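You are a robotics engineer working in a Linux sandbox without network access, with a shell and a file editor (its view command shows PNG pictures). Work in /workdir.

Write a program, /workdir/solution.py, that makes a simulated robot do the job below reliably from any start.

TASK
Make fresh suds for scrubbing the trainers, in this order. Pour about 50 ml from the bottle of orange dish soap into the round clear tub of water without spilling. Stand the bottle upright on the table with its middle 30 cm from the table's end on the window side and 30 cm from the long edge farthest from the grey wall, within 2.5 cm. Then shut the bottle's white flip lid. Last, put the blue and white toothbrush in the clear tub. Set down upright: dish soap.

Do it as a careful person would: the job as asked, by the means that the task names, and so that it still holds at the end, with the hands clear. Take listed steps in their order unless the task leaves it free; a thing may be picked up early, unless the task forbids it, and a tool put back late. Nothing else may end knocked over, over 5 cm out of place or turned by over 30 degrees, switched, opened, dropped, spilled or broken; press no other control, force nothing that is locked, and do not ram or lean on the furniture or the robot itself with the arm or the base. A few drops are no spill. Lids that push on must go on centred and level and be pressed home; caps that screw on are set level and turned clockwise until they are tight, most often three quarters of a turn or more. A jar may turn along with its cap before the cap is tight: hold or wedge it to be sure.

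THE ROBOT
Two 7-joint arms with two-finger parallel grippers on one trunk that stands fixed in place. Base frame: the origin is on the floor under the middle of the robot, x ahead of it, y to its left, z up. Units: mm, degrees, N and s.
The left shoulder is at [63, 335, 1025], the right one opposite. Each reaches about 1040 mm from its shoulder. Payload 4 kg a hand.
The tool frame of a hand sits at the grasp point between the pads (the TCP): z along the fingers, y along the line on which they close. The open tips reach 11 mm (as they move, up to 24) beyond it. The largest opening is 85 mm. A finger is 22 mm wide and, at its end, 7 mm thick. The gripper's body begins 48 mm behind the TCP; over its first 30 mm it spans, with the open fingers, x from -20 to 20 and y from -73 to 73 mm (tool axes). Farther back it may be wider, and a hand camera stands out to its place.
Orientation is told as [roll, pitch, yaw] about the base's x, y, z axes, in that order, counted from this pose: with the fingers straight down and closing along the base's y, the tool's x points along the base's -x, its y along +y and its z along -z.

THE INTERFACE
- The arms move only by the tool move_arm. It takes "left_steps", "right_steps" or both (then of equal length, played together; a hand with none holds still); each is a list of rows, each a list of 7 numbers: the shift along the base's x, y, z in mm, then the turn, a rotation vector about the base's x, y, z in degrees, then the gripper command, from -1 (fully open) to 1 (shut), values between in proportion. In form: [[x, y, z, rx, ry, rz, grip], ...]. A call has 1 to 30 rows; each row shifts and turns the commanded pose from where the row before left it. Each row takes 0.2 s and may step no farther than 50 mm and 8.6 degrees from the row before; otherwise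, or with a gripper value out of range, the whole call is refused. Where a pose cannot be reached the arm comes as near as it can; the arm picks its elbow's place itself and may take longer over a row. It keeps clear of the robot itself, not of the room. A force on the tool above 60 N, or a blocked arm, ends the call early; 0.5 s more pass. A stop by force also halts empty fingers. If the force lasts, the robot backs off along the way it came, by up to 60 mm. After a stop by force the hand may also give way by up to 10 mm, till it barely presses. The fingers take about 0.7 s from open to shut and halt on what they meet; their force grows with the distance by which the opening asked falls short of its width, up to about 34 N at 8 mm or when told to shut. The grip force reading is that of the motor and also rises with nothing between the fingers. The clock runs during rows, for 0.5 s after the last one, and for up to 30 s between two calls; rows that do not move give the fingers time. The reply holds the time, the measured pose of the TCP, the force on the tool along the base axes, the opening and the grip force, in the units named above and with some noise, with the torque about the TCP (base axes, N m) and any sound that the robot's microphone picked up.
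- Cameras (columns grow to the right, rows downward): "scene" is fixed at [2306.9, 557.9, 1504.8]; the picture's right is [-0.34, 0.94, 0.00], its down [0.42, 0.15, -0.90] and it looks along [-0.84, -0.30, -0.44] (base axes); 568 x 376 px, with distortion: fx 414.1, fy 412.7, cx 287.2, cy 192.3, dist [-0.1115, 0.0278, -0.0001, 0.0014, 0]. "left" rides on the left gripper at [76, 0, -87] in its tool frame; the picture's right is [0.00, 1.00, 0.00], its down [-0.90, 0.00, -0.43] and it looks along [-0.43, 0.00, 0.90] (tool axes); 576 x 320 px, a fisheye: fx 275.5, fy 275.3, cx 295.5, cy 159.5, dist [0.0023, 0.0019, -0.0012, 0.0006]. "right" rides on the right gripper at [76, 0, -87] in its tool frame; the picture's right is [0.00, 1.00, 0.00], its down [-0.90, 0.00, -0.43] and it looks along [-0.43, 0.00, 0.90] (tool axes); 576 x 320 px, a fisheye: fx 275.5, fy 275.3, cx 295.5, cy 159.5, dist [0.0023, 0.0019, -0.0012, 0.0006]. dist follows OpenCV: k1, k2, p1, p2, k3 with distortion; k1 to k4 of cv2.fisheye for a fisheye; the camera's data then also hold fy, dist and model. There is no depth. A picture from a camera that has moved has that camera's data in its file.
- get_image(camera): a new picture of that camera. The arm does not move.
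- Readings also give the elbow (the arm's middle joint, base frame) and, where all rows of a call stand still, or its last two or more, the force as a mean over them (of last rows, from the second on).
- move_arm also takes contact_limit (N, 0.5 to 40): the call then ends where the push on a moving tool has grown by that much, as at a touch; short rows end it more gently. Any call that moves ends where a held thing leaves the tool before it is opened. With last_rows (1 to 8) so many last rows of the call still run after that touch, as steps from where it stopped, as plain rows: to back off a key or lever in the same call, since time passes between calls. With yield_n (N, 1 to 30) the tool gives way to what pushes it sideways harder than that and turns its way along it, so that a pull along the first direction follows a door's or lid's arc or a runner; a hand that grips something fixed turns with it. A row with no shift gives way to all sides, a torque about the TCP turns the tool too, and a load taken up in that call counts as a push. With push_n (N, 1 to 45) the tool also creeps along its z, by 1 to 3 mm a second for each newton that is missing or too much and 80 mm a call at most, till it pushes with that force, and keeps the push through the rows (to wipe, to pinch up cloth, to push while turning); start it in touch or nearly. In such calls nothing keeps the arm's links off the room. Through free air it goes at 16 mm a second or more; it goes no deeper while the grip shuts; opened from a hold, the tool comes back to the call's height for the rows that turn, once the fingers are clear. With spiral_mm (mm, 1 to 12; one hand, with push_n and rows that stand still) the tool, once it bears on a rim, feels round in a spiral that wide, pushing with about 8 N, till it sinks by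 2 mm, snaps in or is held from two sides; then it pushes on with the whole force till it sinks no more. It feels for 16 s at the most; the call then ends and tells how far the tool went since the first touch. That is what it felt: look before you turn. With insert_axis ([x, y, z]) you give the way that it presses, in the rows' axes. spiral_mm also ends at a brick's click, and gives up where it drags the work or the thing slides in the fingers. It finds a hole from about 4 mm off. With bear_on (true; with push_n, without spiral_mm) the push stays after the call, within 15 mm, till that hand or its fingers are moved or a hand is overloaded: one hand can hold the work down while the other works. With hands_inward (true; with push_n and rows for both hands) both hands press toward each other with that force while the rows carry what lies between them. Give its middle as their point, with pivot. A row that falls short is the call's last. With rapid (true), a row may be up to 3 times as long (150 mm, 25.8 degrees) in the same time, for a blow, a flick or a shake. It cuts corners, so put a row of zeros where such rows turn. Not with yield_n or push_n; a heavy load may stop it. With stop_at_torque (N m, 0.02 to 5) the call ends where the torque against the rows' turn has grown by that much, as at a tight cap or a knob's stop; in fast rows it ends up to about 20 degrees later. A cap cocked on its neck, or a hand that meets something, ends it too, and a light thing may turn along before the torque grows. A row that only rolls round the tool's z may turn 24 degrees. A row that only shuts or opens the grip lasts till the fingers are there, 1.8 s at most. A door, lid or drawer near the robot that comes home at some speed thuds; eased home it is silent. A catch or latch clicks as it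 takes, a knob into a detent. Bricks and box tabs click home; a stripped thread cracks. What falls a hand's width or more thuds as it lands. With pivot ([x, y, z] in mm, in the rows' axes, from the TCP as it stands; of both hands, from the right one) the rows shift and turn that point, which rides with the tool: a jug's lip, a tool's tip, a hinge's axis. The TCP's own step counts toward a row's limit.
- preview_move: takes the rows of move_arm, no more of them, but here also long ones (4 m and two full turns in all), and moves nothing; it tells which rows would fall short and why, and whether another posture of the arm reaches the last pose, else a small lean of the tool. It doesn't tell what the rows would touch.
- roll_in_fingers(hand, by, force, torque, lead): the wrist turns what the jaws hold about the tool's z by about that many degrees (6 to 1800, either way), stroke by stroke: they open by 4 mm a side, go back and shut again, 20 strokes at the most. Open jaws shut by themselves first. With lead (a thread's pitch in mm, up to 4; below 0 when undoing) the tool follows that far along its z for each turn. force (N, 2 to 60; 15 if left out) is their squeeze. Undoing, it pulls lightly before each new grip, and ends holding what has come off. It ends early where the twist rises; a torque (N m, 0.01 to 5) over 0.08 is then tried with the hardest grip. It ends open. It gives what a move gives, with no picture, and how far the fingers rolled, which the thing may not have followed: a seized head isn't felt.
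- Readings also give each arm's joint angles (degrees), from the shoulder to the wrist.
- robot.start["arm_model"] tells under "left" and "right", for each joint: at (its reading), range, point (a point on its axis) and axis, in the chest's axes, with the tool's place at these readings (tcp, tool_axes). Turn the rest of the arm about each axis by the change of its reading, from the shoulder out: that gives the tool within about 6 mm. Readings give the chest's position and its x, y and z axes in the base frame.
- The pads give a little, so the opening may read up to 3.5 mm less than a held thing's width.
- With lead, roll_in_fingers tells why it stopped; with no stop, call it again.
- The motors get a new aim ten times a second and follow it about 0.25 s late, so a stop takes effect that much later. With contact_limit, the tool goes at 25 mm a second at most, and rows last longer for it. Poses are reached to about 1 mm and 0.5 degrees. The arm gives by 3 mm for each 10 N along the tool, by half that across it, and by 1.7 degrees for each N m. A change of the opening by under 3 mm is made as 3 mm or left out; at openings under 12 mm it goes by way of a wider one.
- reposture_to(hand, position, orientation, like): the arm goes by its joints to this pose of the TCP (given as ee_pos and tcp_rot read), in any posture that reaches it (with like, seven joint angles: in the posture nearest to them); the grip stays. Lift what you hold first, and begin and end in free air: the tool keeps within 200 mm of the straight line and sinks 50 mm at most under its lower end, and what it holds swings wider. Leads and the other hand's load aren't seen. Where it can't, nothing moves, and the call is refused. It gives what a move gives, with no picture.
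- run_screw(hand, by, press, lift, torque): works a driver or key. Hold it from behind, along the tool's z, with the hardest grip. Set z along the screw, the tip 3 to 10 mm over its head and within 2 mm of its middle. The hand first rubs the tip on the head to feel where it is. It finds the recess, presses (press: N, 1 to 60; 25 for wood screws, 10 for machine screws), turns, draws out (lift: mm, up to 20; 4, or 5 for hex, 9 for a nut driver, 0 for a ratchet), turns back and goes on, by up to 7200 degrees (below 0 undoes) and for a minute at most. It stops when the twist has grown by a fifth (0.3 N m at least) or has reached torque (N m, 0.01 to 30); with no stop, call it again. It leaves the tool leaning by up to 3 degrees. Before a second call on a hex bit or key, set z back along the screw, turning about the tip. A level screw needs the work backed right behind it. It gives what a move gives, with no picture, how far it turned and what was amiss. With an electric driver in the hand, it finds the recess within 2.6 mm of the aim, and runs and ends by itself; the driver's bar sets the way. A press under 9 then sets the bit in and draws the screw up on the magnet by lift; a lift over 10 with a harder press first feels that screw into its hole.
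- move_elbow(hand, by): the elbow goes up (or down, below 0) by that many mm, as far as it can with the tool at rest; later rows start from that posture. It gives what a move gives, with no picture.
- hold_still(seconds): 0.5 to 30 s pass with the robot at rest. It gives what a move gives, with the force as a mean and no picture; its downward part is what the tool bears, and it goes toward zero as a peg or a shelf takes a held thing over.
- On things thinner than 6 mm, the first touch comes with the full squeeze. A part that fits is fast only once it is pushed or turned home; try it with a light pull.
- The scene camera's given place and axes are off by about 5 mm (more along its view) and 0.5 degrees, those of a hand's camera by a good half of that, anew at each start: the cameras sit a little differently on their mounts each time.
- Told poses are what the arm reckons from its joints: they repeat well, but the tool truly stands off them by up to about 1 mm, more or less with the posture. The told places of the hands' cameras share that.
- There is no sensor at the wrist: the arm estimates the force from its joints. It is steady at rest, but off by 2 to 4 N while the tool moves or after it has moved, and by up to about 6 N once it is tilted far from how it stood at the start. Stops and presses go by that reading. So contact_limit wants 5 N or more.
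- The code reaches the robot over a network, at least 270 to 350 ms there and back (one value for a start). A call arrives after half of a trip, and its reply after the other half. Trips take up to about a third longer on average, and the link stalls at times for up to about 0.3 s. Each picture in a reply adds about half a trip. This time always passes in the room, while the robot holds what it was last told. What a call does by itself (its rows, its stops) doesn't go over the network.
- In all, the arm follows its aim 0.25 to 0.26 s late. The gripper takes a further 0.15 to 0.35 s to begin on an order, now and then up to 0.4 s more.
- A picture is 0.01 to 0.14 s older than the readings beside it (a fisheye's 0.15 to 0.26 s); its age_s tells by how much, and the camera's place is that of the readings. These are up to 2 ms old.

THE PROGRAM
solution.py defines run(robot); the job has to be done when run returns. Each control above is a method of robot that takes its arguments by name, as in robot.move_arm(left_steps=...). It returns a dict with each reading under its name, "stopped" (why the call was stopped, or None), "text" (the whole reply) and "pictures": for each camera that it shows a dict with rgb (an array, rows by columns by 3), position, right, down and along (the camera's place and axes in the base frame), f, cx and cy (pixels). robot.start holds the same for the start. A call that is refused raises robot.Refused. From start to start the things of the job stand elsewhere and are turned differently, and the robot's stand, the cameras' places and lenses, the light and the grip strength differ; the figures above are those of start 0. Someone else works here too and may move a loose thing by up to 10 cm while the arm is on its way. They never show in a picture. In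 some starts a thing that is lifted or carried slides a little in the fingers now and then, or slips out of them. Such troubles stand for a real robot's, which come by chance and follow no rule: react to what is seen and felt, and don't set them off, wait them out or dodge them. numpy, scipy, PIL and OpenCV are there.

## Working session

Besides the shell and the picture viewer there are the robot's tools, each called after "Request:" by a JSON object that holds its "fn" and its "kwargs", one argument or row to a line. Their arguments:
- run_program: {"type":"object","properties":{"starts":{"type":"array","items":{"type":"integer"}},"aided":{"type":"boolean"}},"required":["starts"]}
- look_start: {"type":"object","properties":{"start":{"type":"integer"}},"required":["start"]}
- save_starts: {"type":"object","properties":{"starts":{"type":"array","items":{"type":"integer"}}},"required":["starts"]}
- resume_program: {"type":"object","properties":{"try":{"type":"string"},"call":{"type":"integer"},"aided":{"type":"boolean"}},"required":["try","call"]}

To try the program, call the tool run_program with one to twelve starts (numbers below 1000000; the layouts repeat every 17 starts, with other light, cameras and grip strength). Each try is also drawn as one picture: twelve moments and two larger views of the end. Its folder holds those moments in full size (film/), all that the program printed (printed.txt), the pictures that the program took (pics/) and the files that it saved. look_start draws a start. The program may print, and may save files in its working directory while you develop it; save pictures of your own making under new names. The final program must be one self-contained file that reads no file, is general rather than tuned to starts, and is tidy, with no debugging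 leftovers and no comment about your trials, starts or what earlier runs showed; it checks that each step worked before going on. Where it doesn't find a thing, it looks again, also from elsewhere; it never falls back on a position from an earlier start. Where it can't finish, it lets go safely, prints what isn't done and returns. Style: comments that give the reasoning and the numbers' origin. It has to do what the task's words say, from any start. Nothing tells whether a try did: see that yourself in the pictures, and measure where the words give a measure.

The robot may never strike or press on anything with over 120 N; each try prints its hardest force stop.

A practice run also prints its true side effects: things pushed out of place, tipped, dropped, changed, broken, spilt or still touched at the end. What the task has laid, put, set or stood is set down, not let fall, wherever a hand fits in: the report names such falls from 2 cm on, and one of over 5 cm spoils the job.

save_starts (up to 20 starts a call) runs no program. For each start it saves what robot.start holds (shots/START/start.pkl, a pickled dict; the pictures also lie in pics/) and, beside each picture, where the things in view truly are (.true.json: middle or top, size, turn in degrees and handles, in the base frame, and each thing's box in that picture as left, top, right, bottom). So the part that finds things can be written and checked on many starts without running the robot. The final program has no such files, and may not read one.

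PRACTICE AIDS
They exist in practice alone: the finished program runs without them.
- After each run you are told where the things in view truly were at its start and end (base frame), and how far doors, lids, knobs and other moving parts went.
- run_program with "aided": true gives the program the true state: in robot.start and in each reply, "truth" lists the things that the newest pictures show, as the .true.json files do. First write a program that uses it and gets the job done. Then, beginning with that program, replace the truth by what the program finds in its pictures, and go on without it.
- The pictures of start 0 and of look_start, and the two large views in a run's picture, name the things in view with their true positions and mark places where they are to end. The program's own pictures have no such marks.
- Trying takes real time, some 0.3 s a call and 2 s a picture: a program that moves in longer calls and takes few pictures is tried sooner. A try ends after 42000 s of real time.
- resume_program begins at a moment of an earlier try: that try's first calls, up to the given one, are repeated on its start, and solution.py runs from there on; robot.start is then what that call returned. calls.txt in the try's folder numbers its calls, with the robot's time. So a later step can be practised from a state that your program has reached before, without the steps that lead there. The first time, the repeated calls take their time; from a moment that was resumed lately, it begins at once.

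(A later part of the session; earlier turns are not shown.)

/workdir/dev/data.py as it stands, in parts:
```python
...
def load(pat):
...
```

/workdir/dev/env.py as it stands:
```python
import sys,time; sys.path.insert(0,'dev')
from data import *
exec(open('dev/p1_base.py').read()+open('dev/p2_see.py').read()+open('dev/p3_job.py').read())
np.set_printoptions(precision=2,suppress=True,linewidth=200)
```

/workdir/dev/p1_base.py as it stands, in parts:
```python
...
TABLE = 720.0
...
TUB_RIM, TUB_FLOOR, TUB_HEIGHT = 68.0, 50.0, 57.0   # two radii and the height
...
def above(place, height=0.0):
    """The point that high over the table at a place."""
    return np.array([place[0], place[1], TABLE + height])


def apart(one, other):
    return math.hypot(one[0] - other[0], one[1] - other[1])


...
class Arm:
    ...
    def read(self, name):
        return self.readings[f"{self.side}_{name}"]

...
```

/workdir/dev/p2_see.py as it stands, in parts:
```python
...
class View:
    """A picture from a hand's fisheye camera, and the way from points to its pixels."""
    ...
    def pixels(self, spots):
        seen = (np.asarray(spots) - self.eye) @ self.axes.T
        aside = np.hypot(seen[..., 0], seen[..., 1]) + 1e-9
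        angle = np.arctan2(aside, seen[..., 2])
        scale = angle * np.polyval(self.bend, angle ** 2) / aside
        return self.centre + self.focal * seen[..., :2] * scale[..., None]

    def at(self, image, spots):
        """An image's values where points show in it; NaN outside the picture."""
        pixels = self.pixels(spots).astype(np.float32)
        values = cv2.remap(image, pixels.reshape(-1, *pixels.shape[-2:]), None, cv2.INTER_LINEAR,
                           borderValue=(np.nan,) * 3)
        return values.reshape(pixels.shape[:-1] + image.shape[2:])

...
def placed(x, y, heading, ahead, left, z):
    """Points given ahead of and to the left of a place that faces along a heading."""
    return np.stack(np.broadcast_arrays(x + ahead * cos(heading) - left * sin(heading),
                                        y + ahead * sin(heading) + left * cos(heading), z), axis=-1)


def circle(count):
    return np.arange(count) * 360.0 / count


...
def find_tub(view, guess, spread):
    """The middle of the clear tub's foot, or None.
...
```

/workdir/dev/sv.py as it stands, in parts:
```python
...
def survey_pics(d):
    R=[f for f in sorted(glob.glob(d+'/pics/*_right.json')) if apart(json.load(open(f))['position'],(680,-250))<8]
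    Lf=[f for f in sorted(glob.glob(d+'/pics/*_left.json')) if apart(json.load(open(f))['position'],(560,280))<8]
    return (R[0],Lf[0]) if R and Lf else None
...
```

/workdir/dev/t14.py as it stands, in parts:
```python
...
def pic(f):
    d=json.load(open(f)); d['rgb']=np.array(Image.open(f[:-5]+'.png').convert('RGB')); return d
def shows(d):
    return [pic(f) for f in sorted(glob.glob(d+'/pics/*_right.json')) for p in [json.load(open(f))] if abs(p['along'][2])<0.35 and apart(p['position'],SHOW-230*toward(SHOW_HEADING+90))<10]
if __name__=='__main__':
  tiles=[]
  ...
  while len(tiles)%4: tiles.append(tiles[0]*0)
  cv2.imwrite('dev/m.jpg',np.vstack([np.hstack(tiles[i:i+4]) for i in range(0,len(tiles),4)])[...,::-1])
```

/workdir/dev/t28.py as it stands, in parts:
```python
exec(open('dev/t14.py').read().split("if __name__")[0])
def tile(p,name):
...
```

View /workdir/dev/m1.jpg

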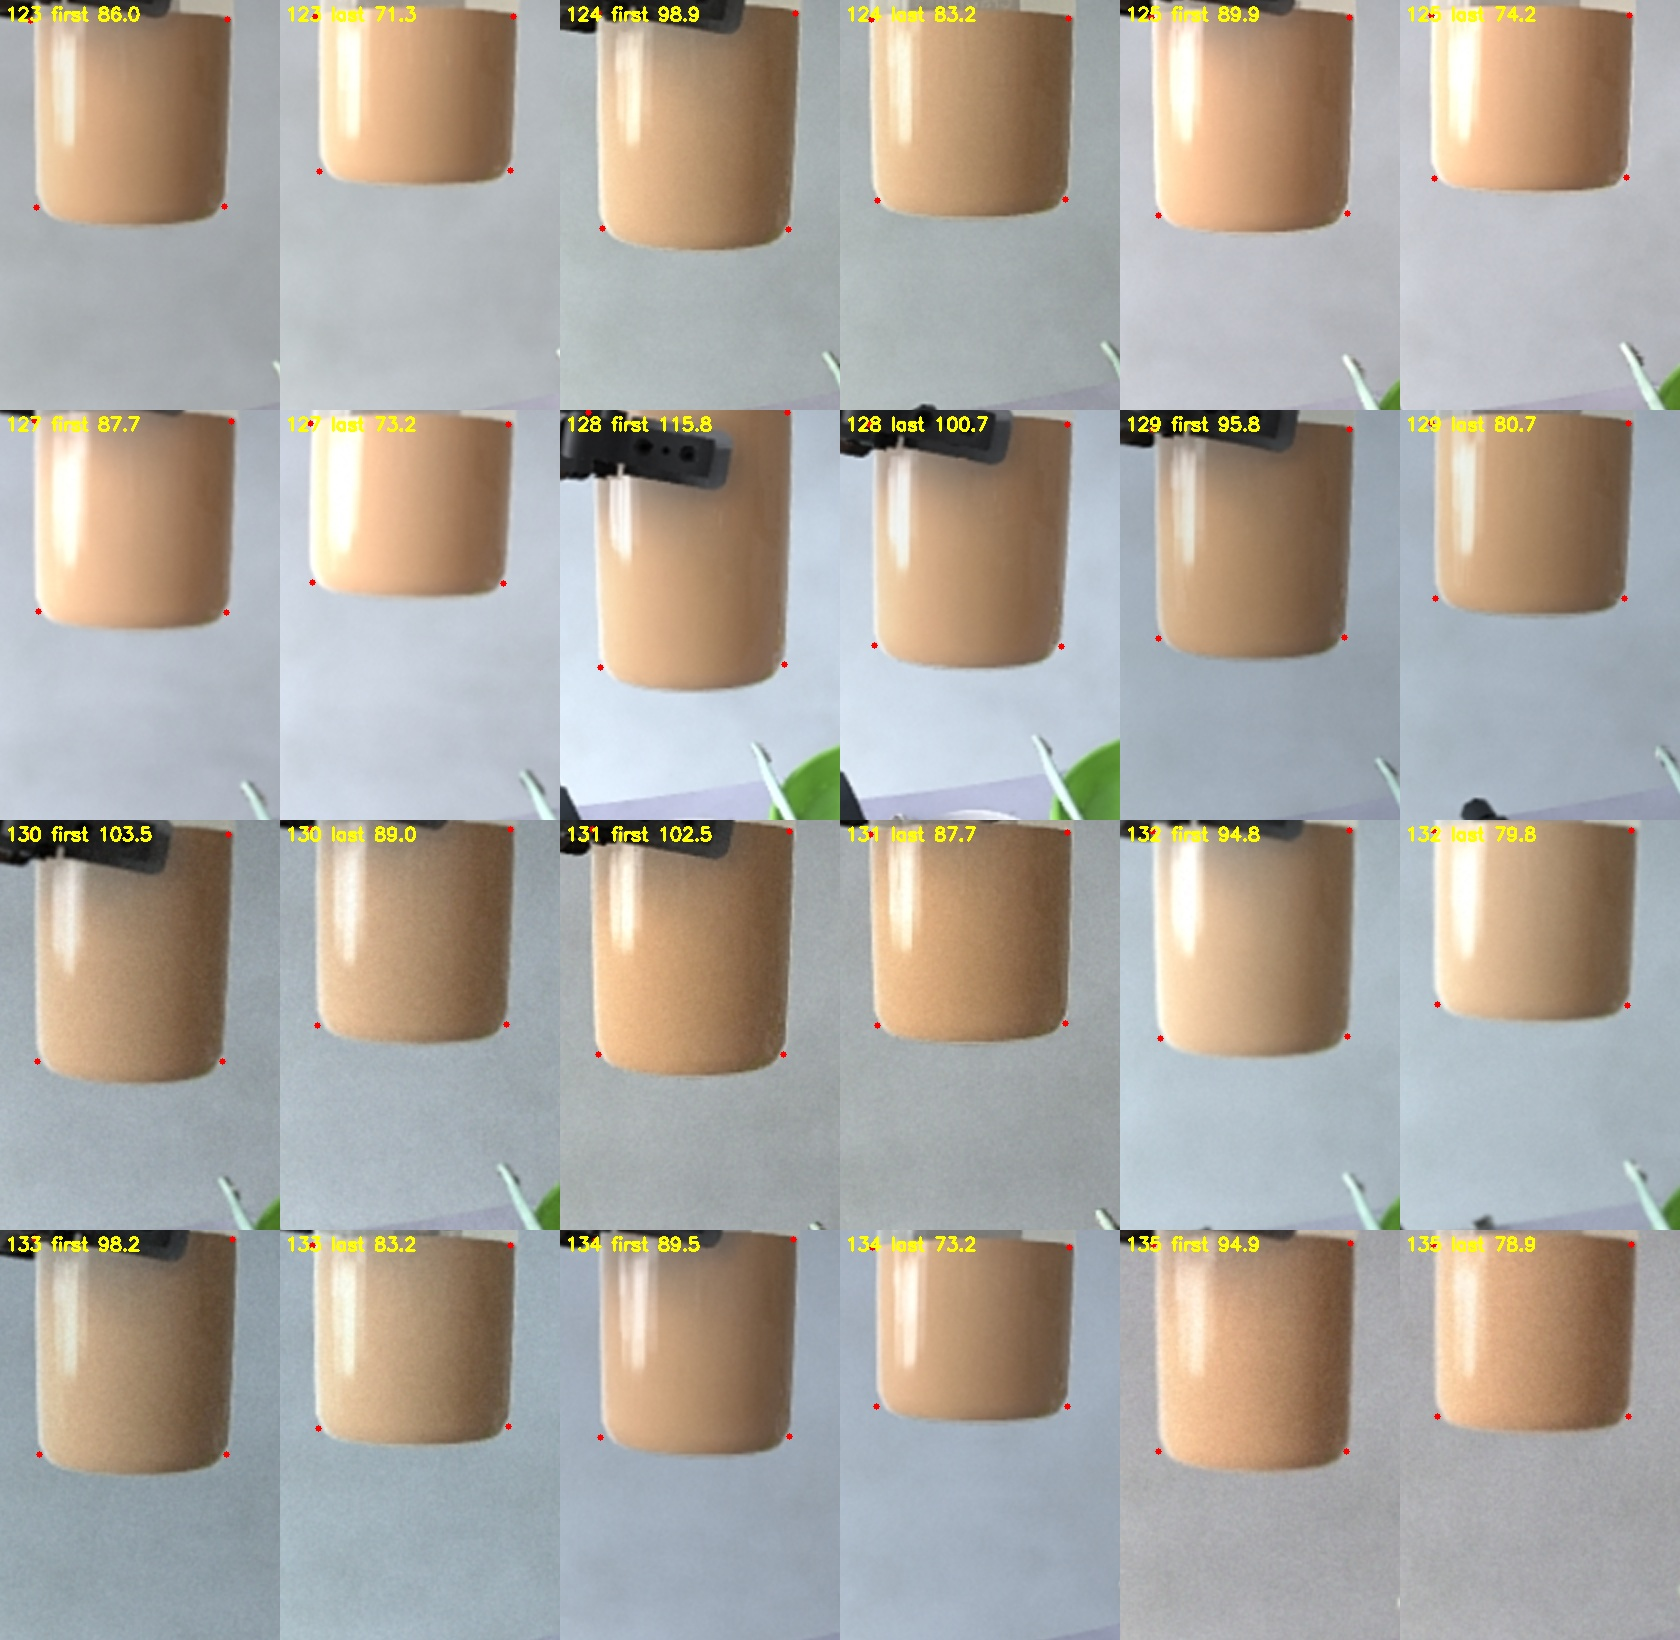

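View /workdir/dev/m2.jpg

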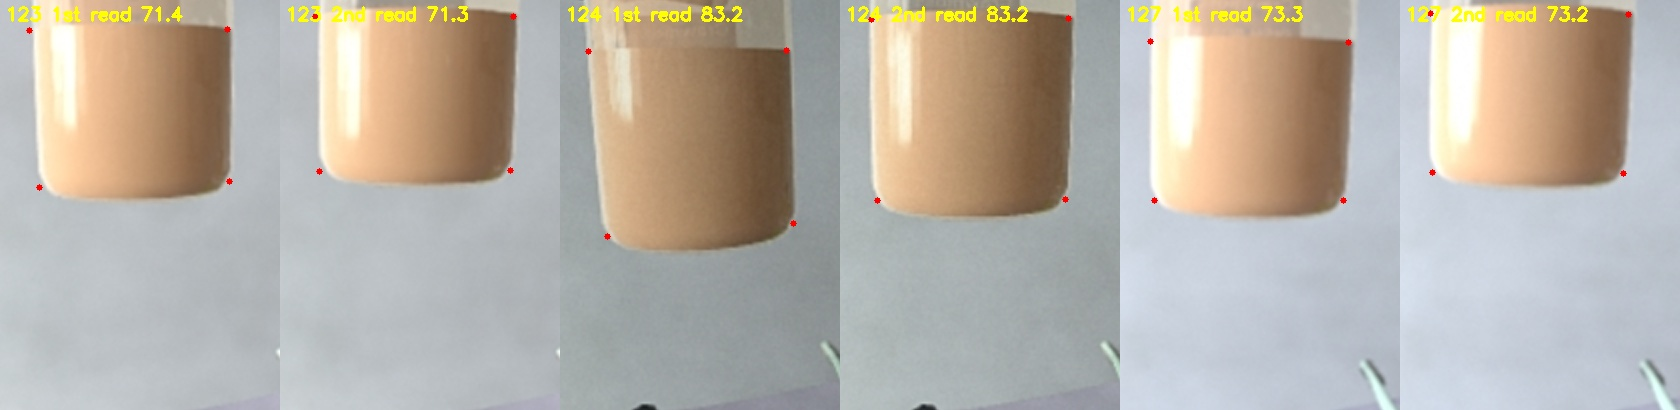

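View /workdir/dev/m3.jpg

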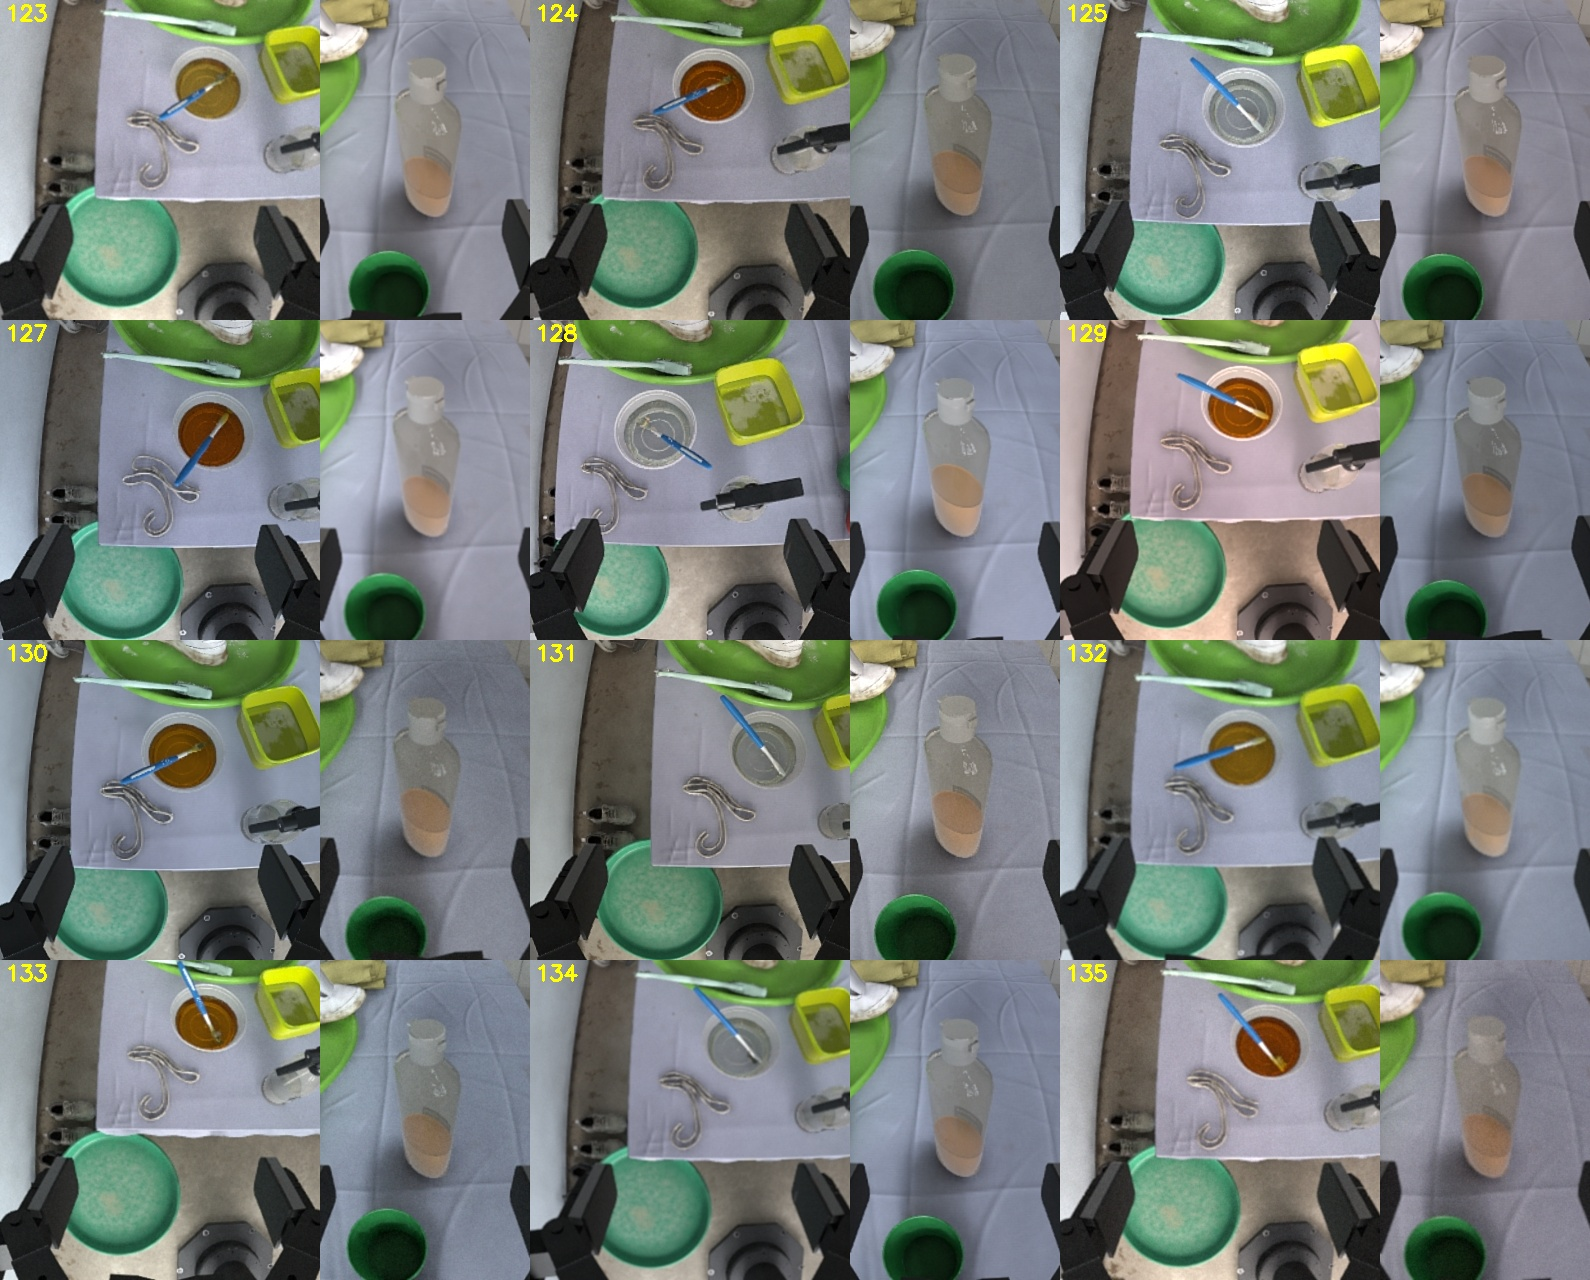

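```bash
cd /workdir; cat > dev/t29.py <<'E'
exec(open('dev/t14.py').read().split("if __name__")[0])
TUB={125:(703,249),128:(703,349),131:(703,149),134:(753,199),124:(753,249)}
rows=[]
for n,t in TUB.items():
    d='runs/027_start%d'%n; R=[]
    for f in sorted(glob.glob(d+'/pics/*_right.json')):
        p=json.load(open(f))
        if abs(p['position'][2]-TABLE-450)<5 and abs(apart(p['position'],t)-300)<25: R.append(f)
    L=sorted(glob.glob(d+'/pics/*_left.json'))
    L=[f for f in L if abs(json.load(open(f))['position'][2]-1230)<3]
    use=[R[0],R[-2],L[0],L[-2] if 0 else L[-1]]
    row=[]
    for f in use:
        p=pic(f); v=View(p); c=v.pixels(above(t,40)); s=4.2
        M=np.array([[s,0,190-s*c[0]],[0,s,170-s*c[1]]]); im=cv2.warpAffine(p['rgb'],M,(380,320),flags=cv2.INTER_CUBIC)
        cv2.putText(im,'%d %s'%(n,f.split('/')[-1][:-5]),(5,20),0,.6,(255,255,0),2); row.append(im)
    rows.append(np.hstack(row))
    # radius of the water's edge, seen from the same lookout before and after
    out=[]
    for f in (L[0],L[-1]):
        v=View(pic(f)); c=find_tub(v,above(t),30); H=np.arange(8,50,.25); prof=[]
        for h in H:
            r=TUB_FLOOR+(TUB_RIM-TUB_FLOOR)*h/TUB_HEIGHT-3
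            ring=lambda q: placed(c[0],c[1],circle(90),q,0,TABLE+h)
            prof.append(np.median(v.at(v.light,ring(r+1.5))-v.at(v.light,ring(r-1.5))))
        out.append(H[int(np.argmax(prof))])
    print(n,'edge height before/after',out)
cv2.imwrite('dev/m.jpg',np.vstack(rows)[...,::-1])
E
python3 dev/t29.py
python3 - <<'E'
import glob,cv2,numpy as np
L=[]
for d in sorted(glob.glob('/workdir/runs/01[589]*')):
    f=sorted(glob.glob(d+'/pics/*_left.png'))[-1]; a=cv2.imread(f)[20:190,270:440].copy(); cv2.putText(a,d.split('start')[-1],(5,20),0,.6,(0,255,255),2); L.append(a)
while len(L)%9: L.append(L[0]*0)
cv2.imwrite('/workdir/dev/m2.jpg',np.vstack([np.hstack(L[i:i+9]) for i in range(0,len(L),9)]))
E
```

```text
125 edge height before/after [np.float64(37.25), np.float64(38.75)]
128 edge height before/after [np.float64(32.75), np.float64(38.5)]
131 edge height before/after [np.float64(36.25), np.float64(37.5)]
134 edge height before/after [np.float64(35.75), np.float64(38.25)]
124 edge height before/after [np.float64(36.0), np.float64(37.5)]
```

View /workdir/dev/m.jpg

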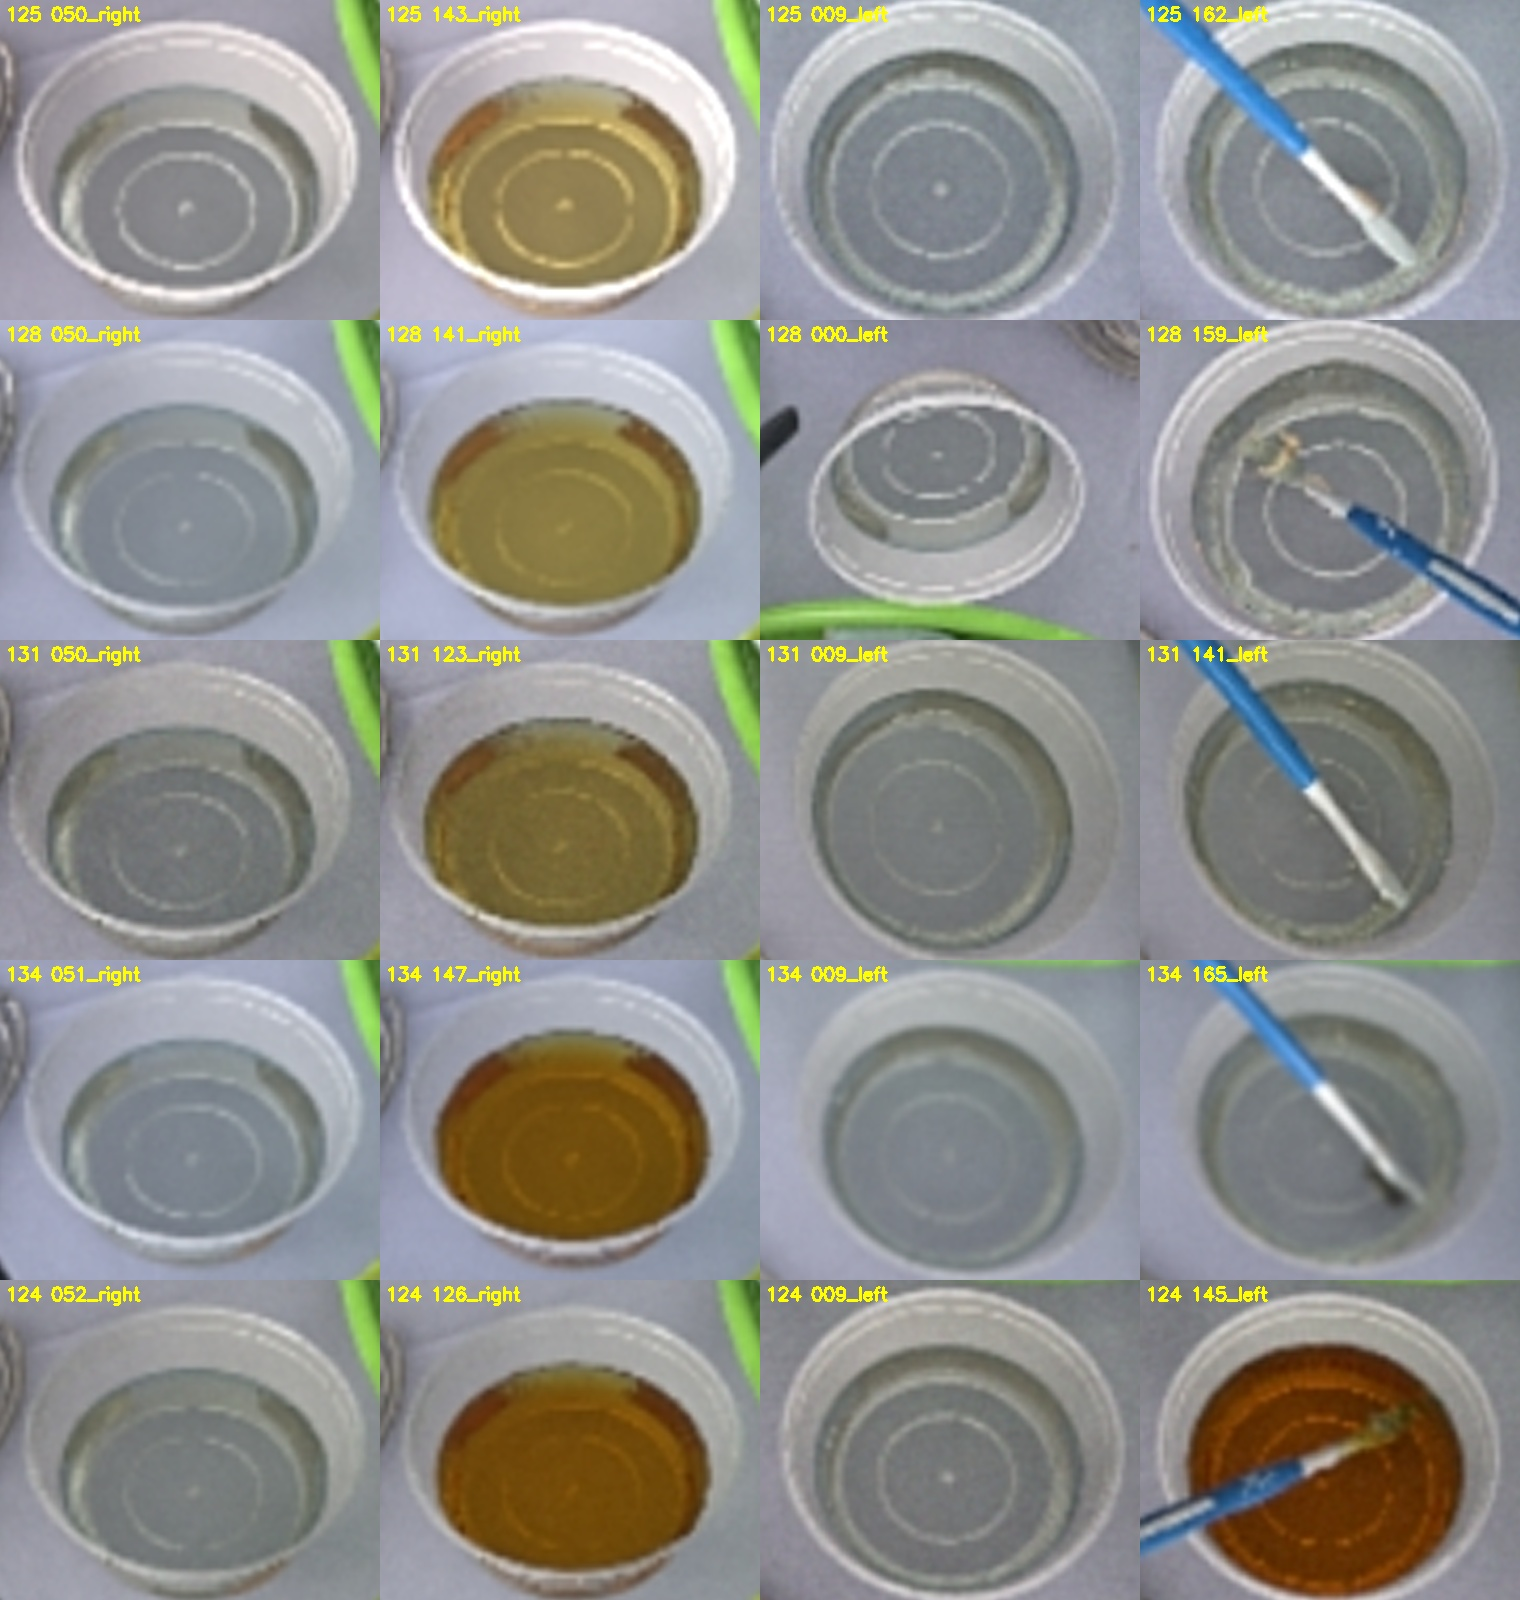

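View /workdir/dev/m2.jpg

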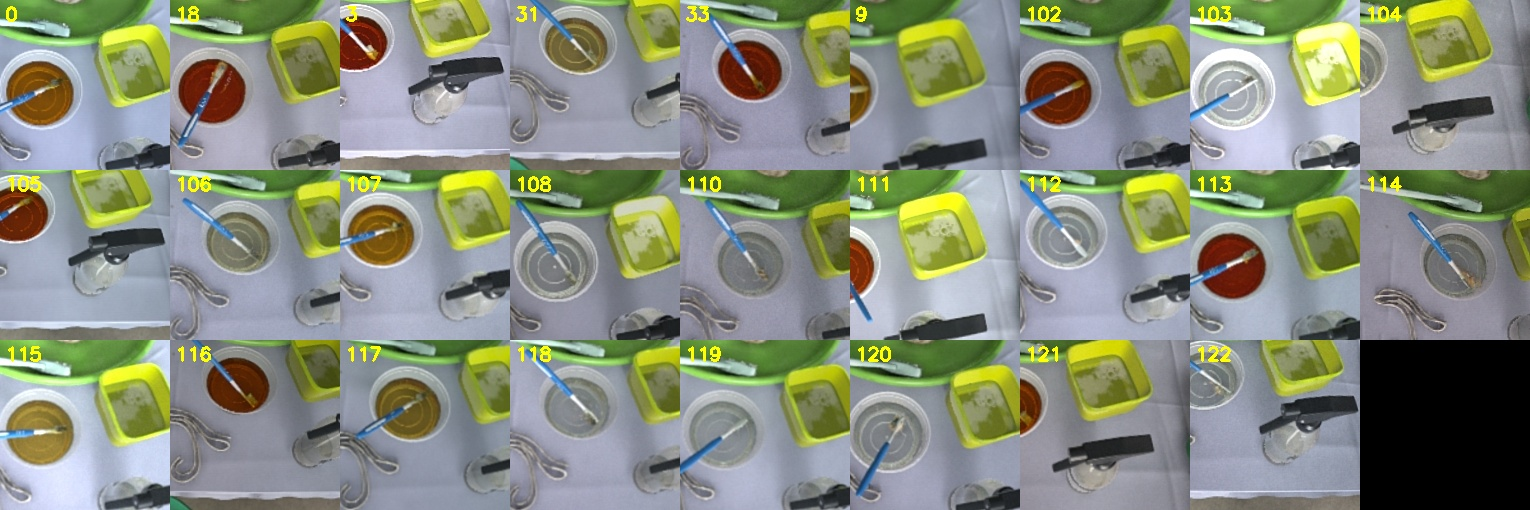

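```bash
cd /workdir; grep -n -i -B3 -A3 "left the tool" runs/027_start129/calls.txt | cut -c1-260; grep -il "thud" runs/027_*/calls.txt runs/027_*/printed.txt; grep -c "Once more" runs/027_*/printed.txt; cmp solution.py runs/027_start129/solution.py && echo "final file = the one tried"; grep -n -i -E "open\(|pickle|json|truth|imwrite|debug|TODO|trial|earlier|start [0-9]" solution.py; python3 -m py_compile solution.py && echo compiles
```

```text
runs/027_start123/printed.txt:0
runs/027_start124/printed.txt:0
runs/027_start125/printed.txt:0
runs/027_start127/printed.txt:0
runs/027_start128/printed.txt:0
runs/027_start129/printed.txt:1
runs/027_start130/printed.txt:0
runs/027_start131/printed.txt:0
runs/027_start132/printed.txt:0
runs/027_start133/printed.txt:0
runs/027_start134/printed.txt:0
runs/027_start135/printed.txt:0
final file = the one tried
1153:        # The tips start 36 mm behind the lid and meet it 28 mm from its hinge. They end
compiles
```

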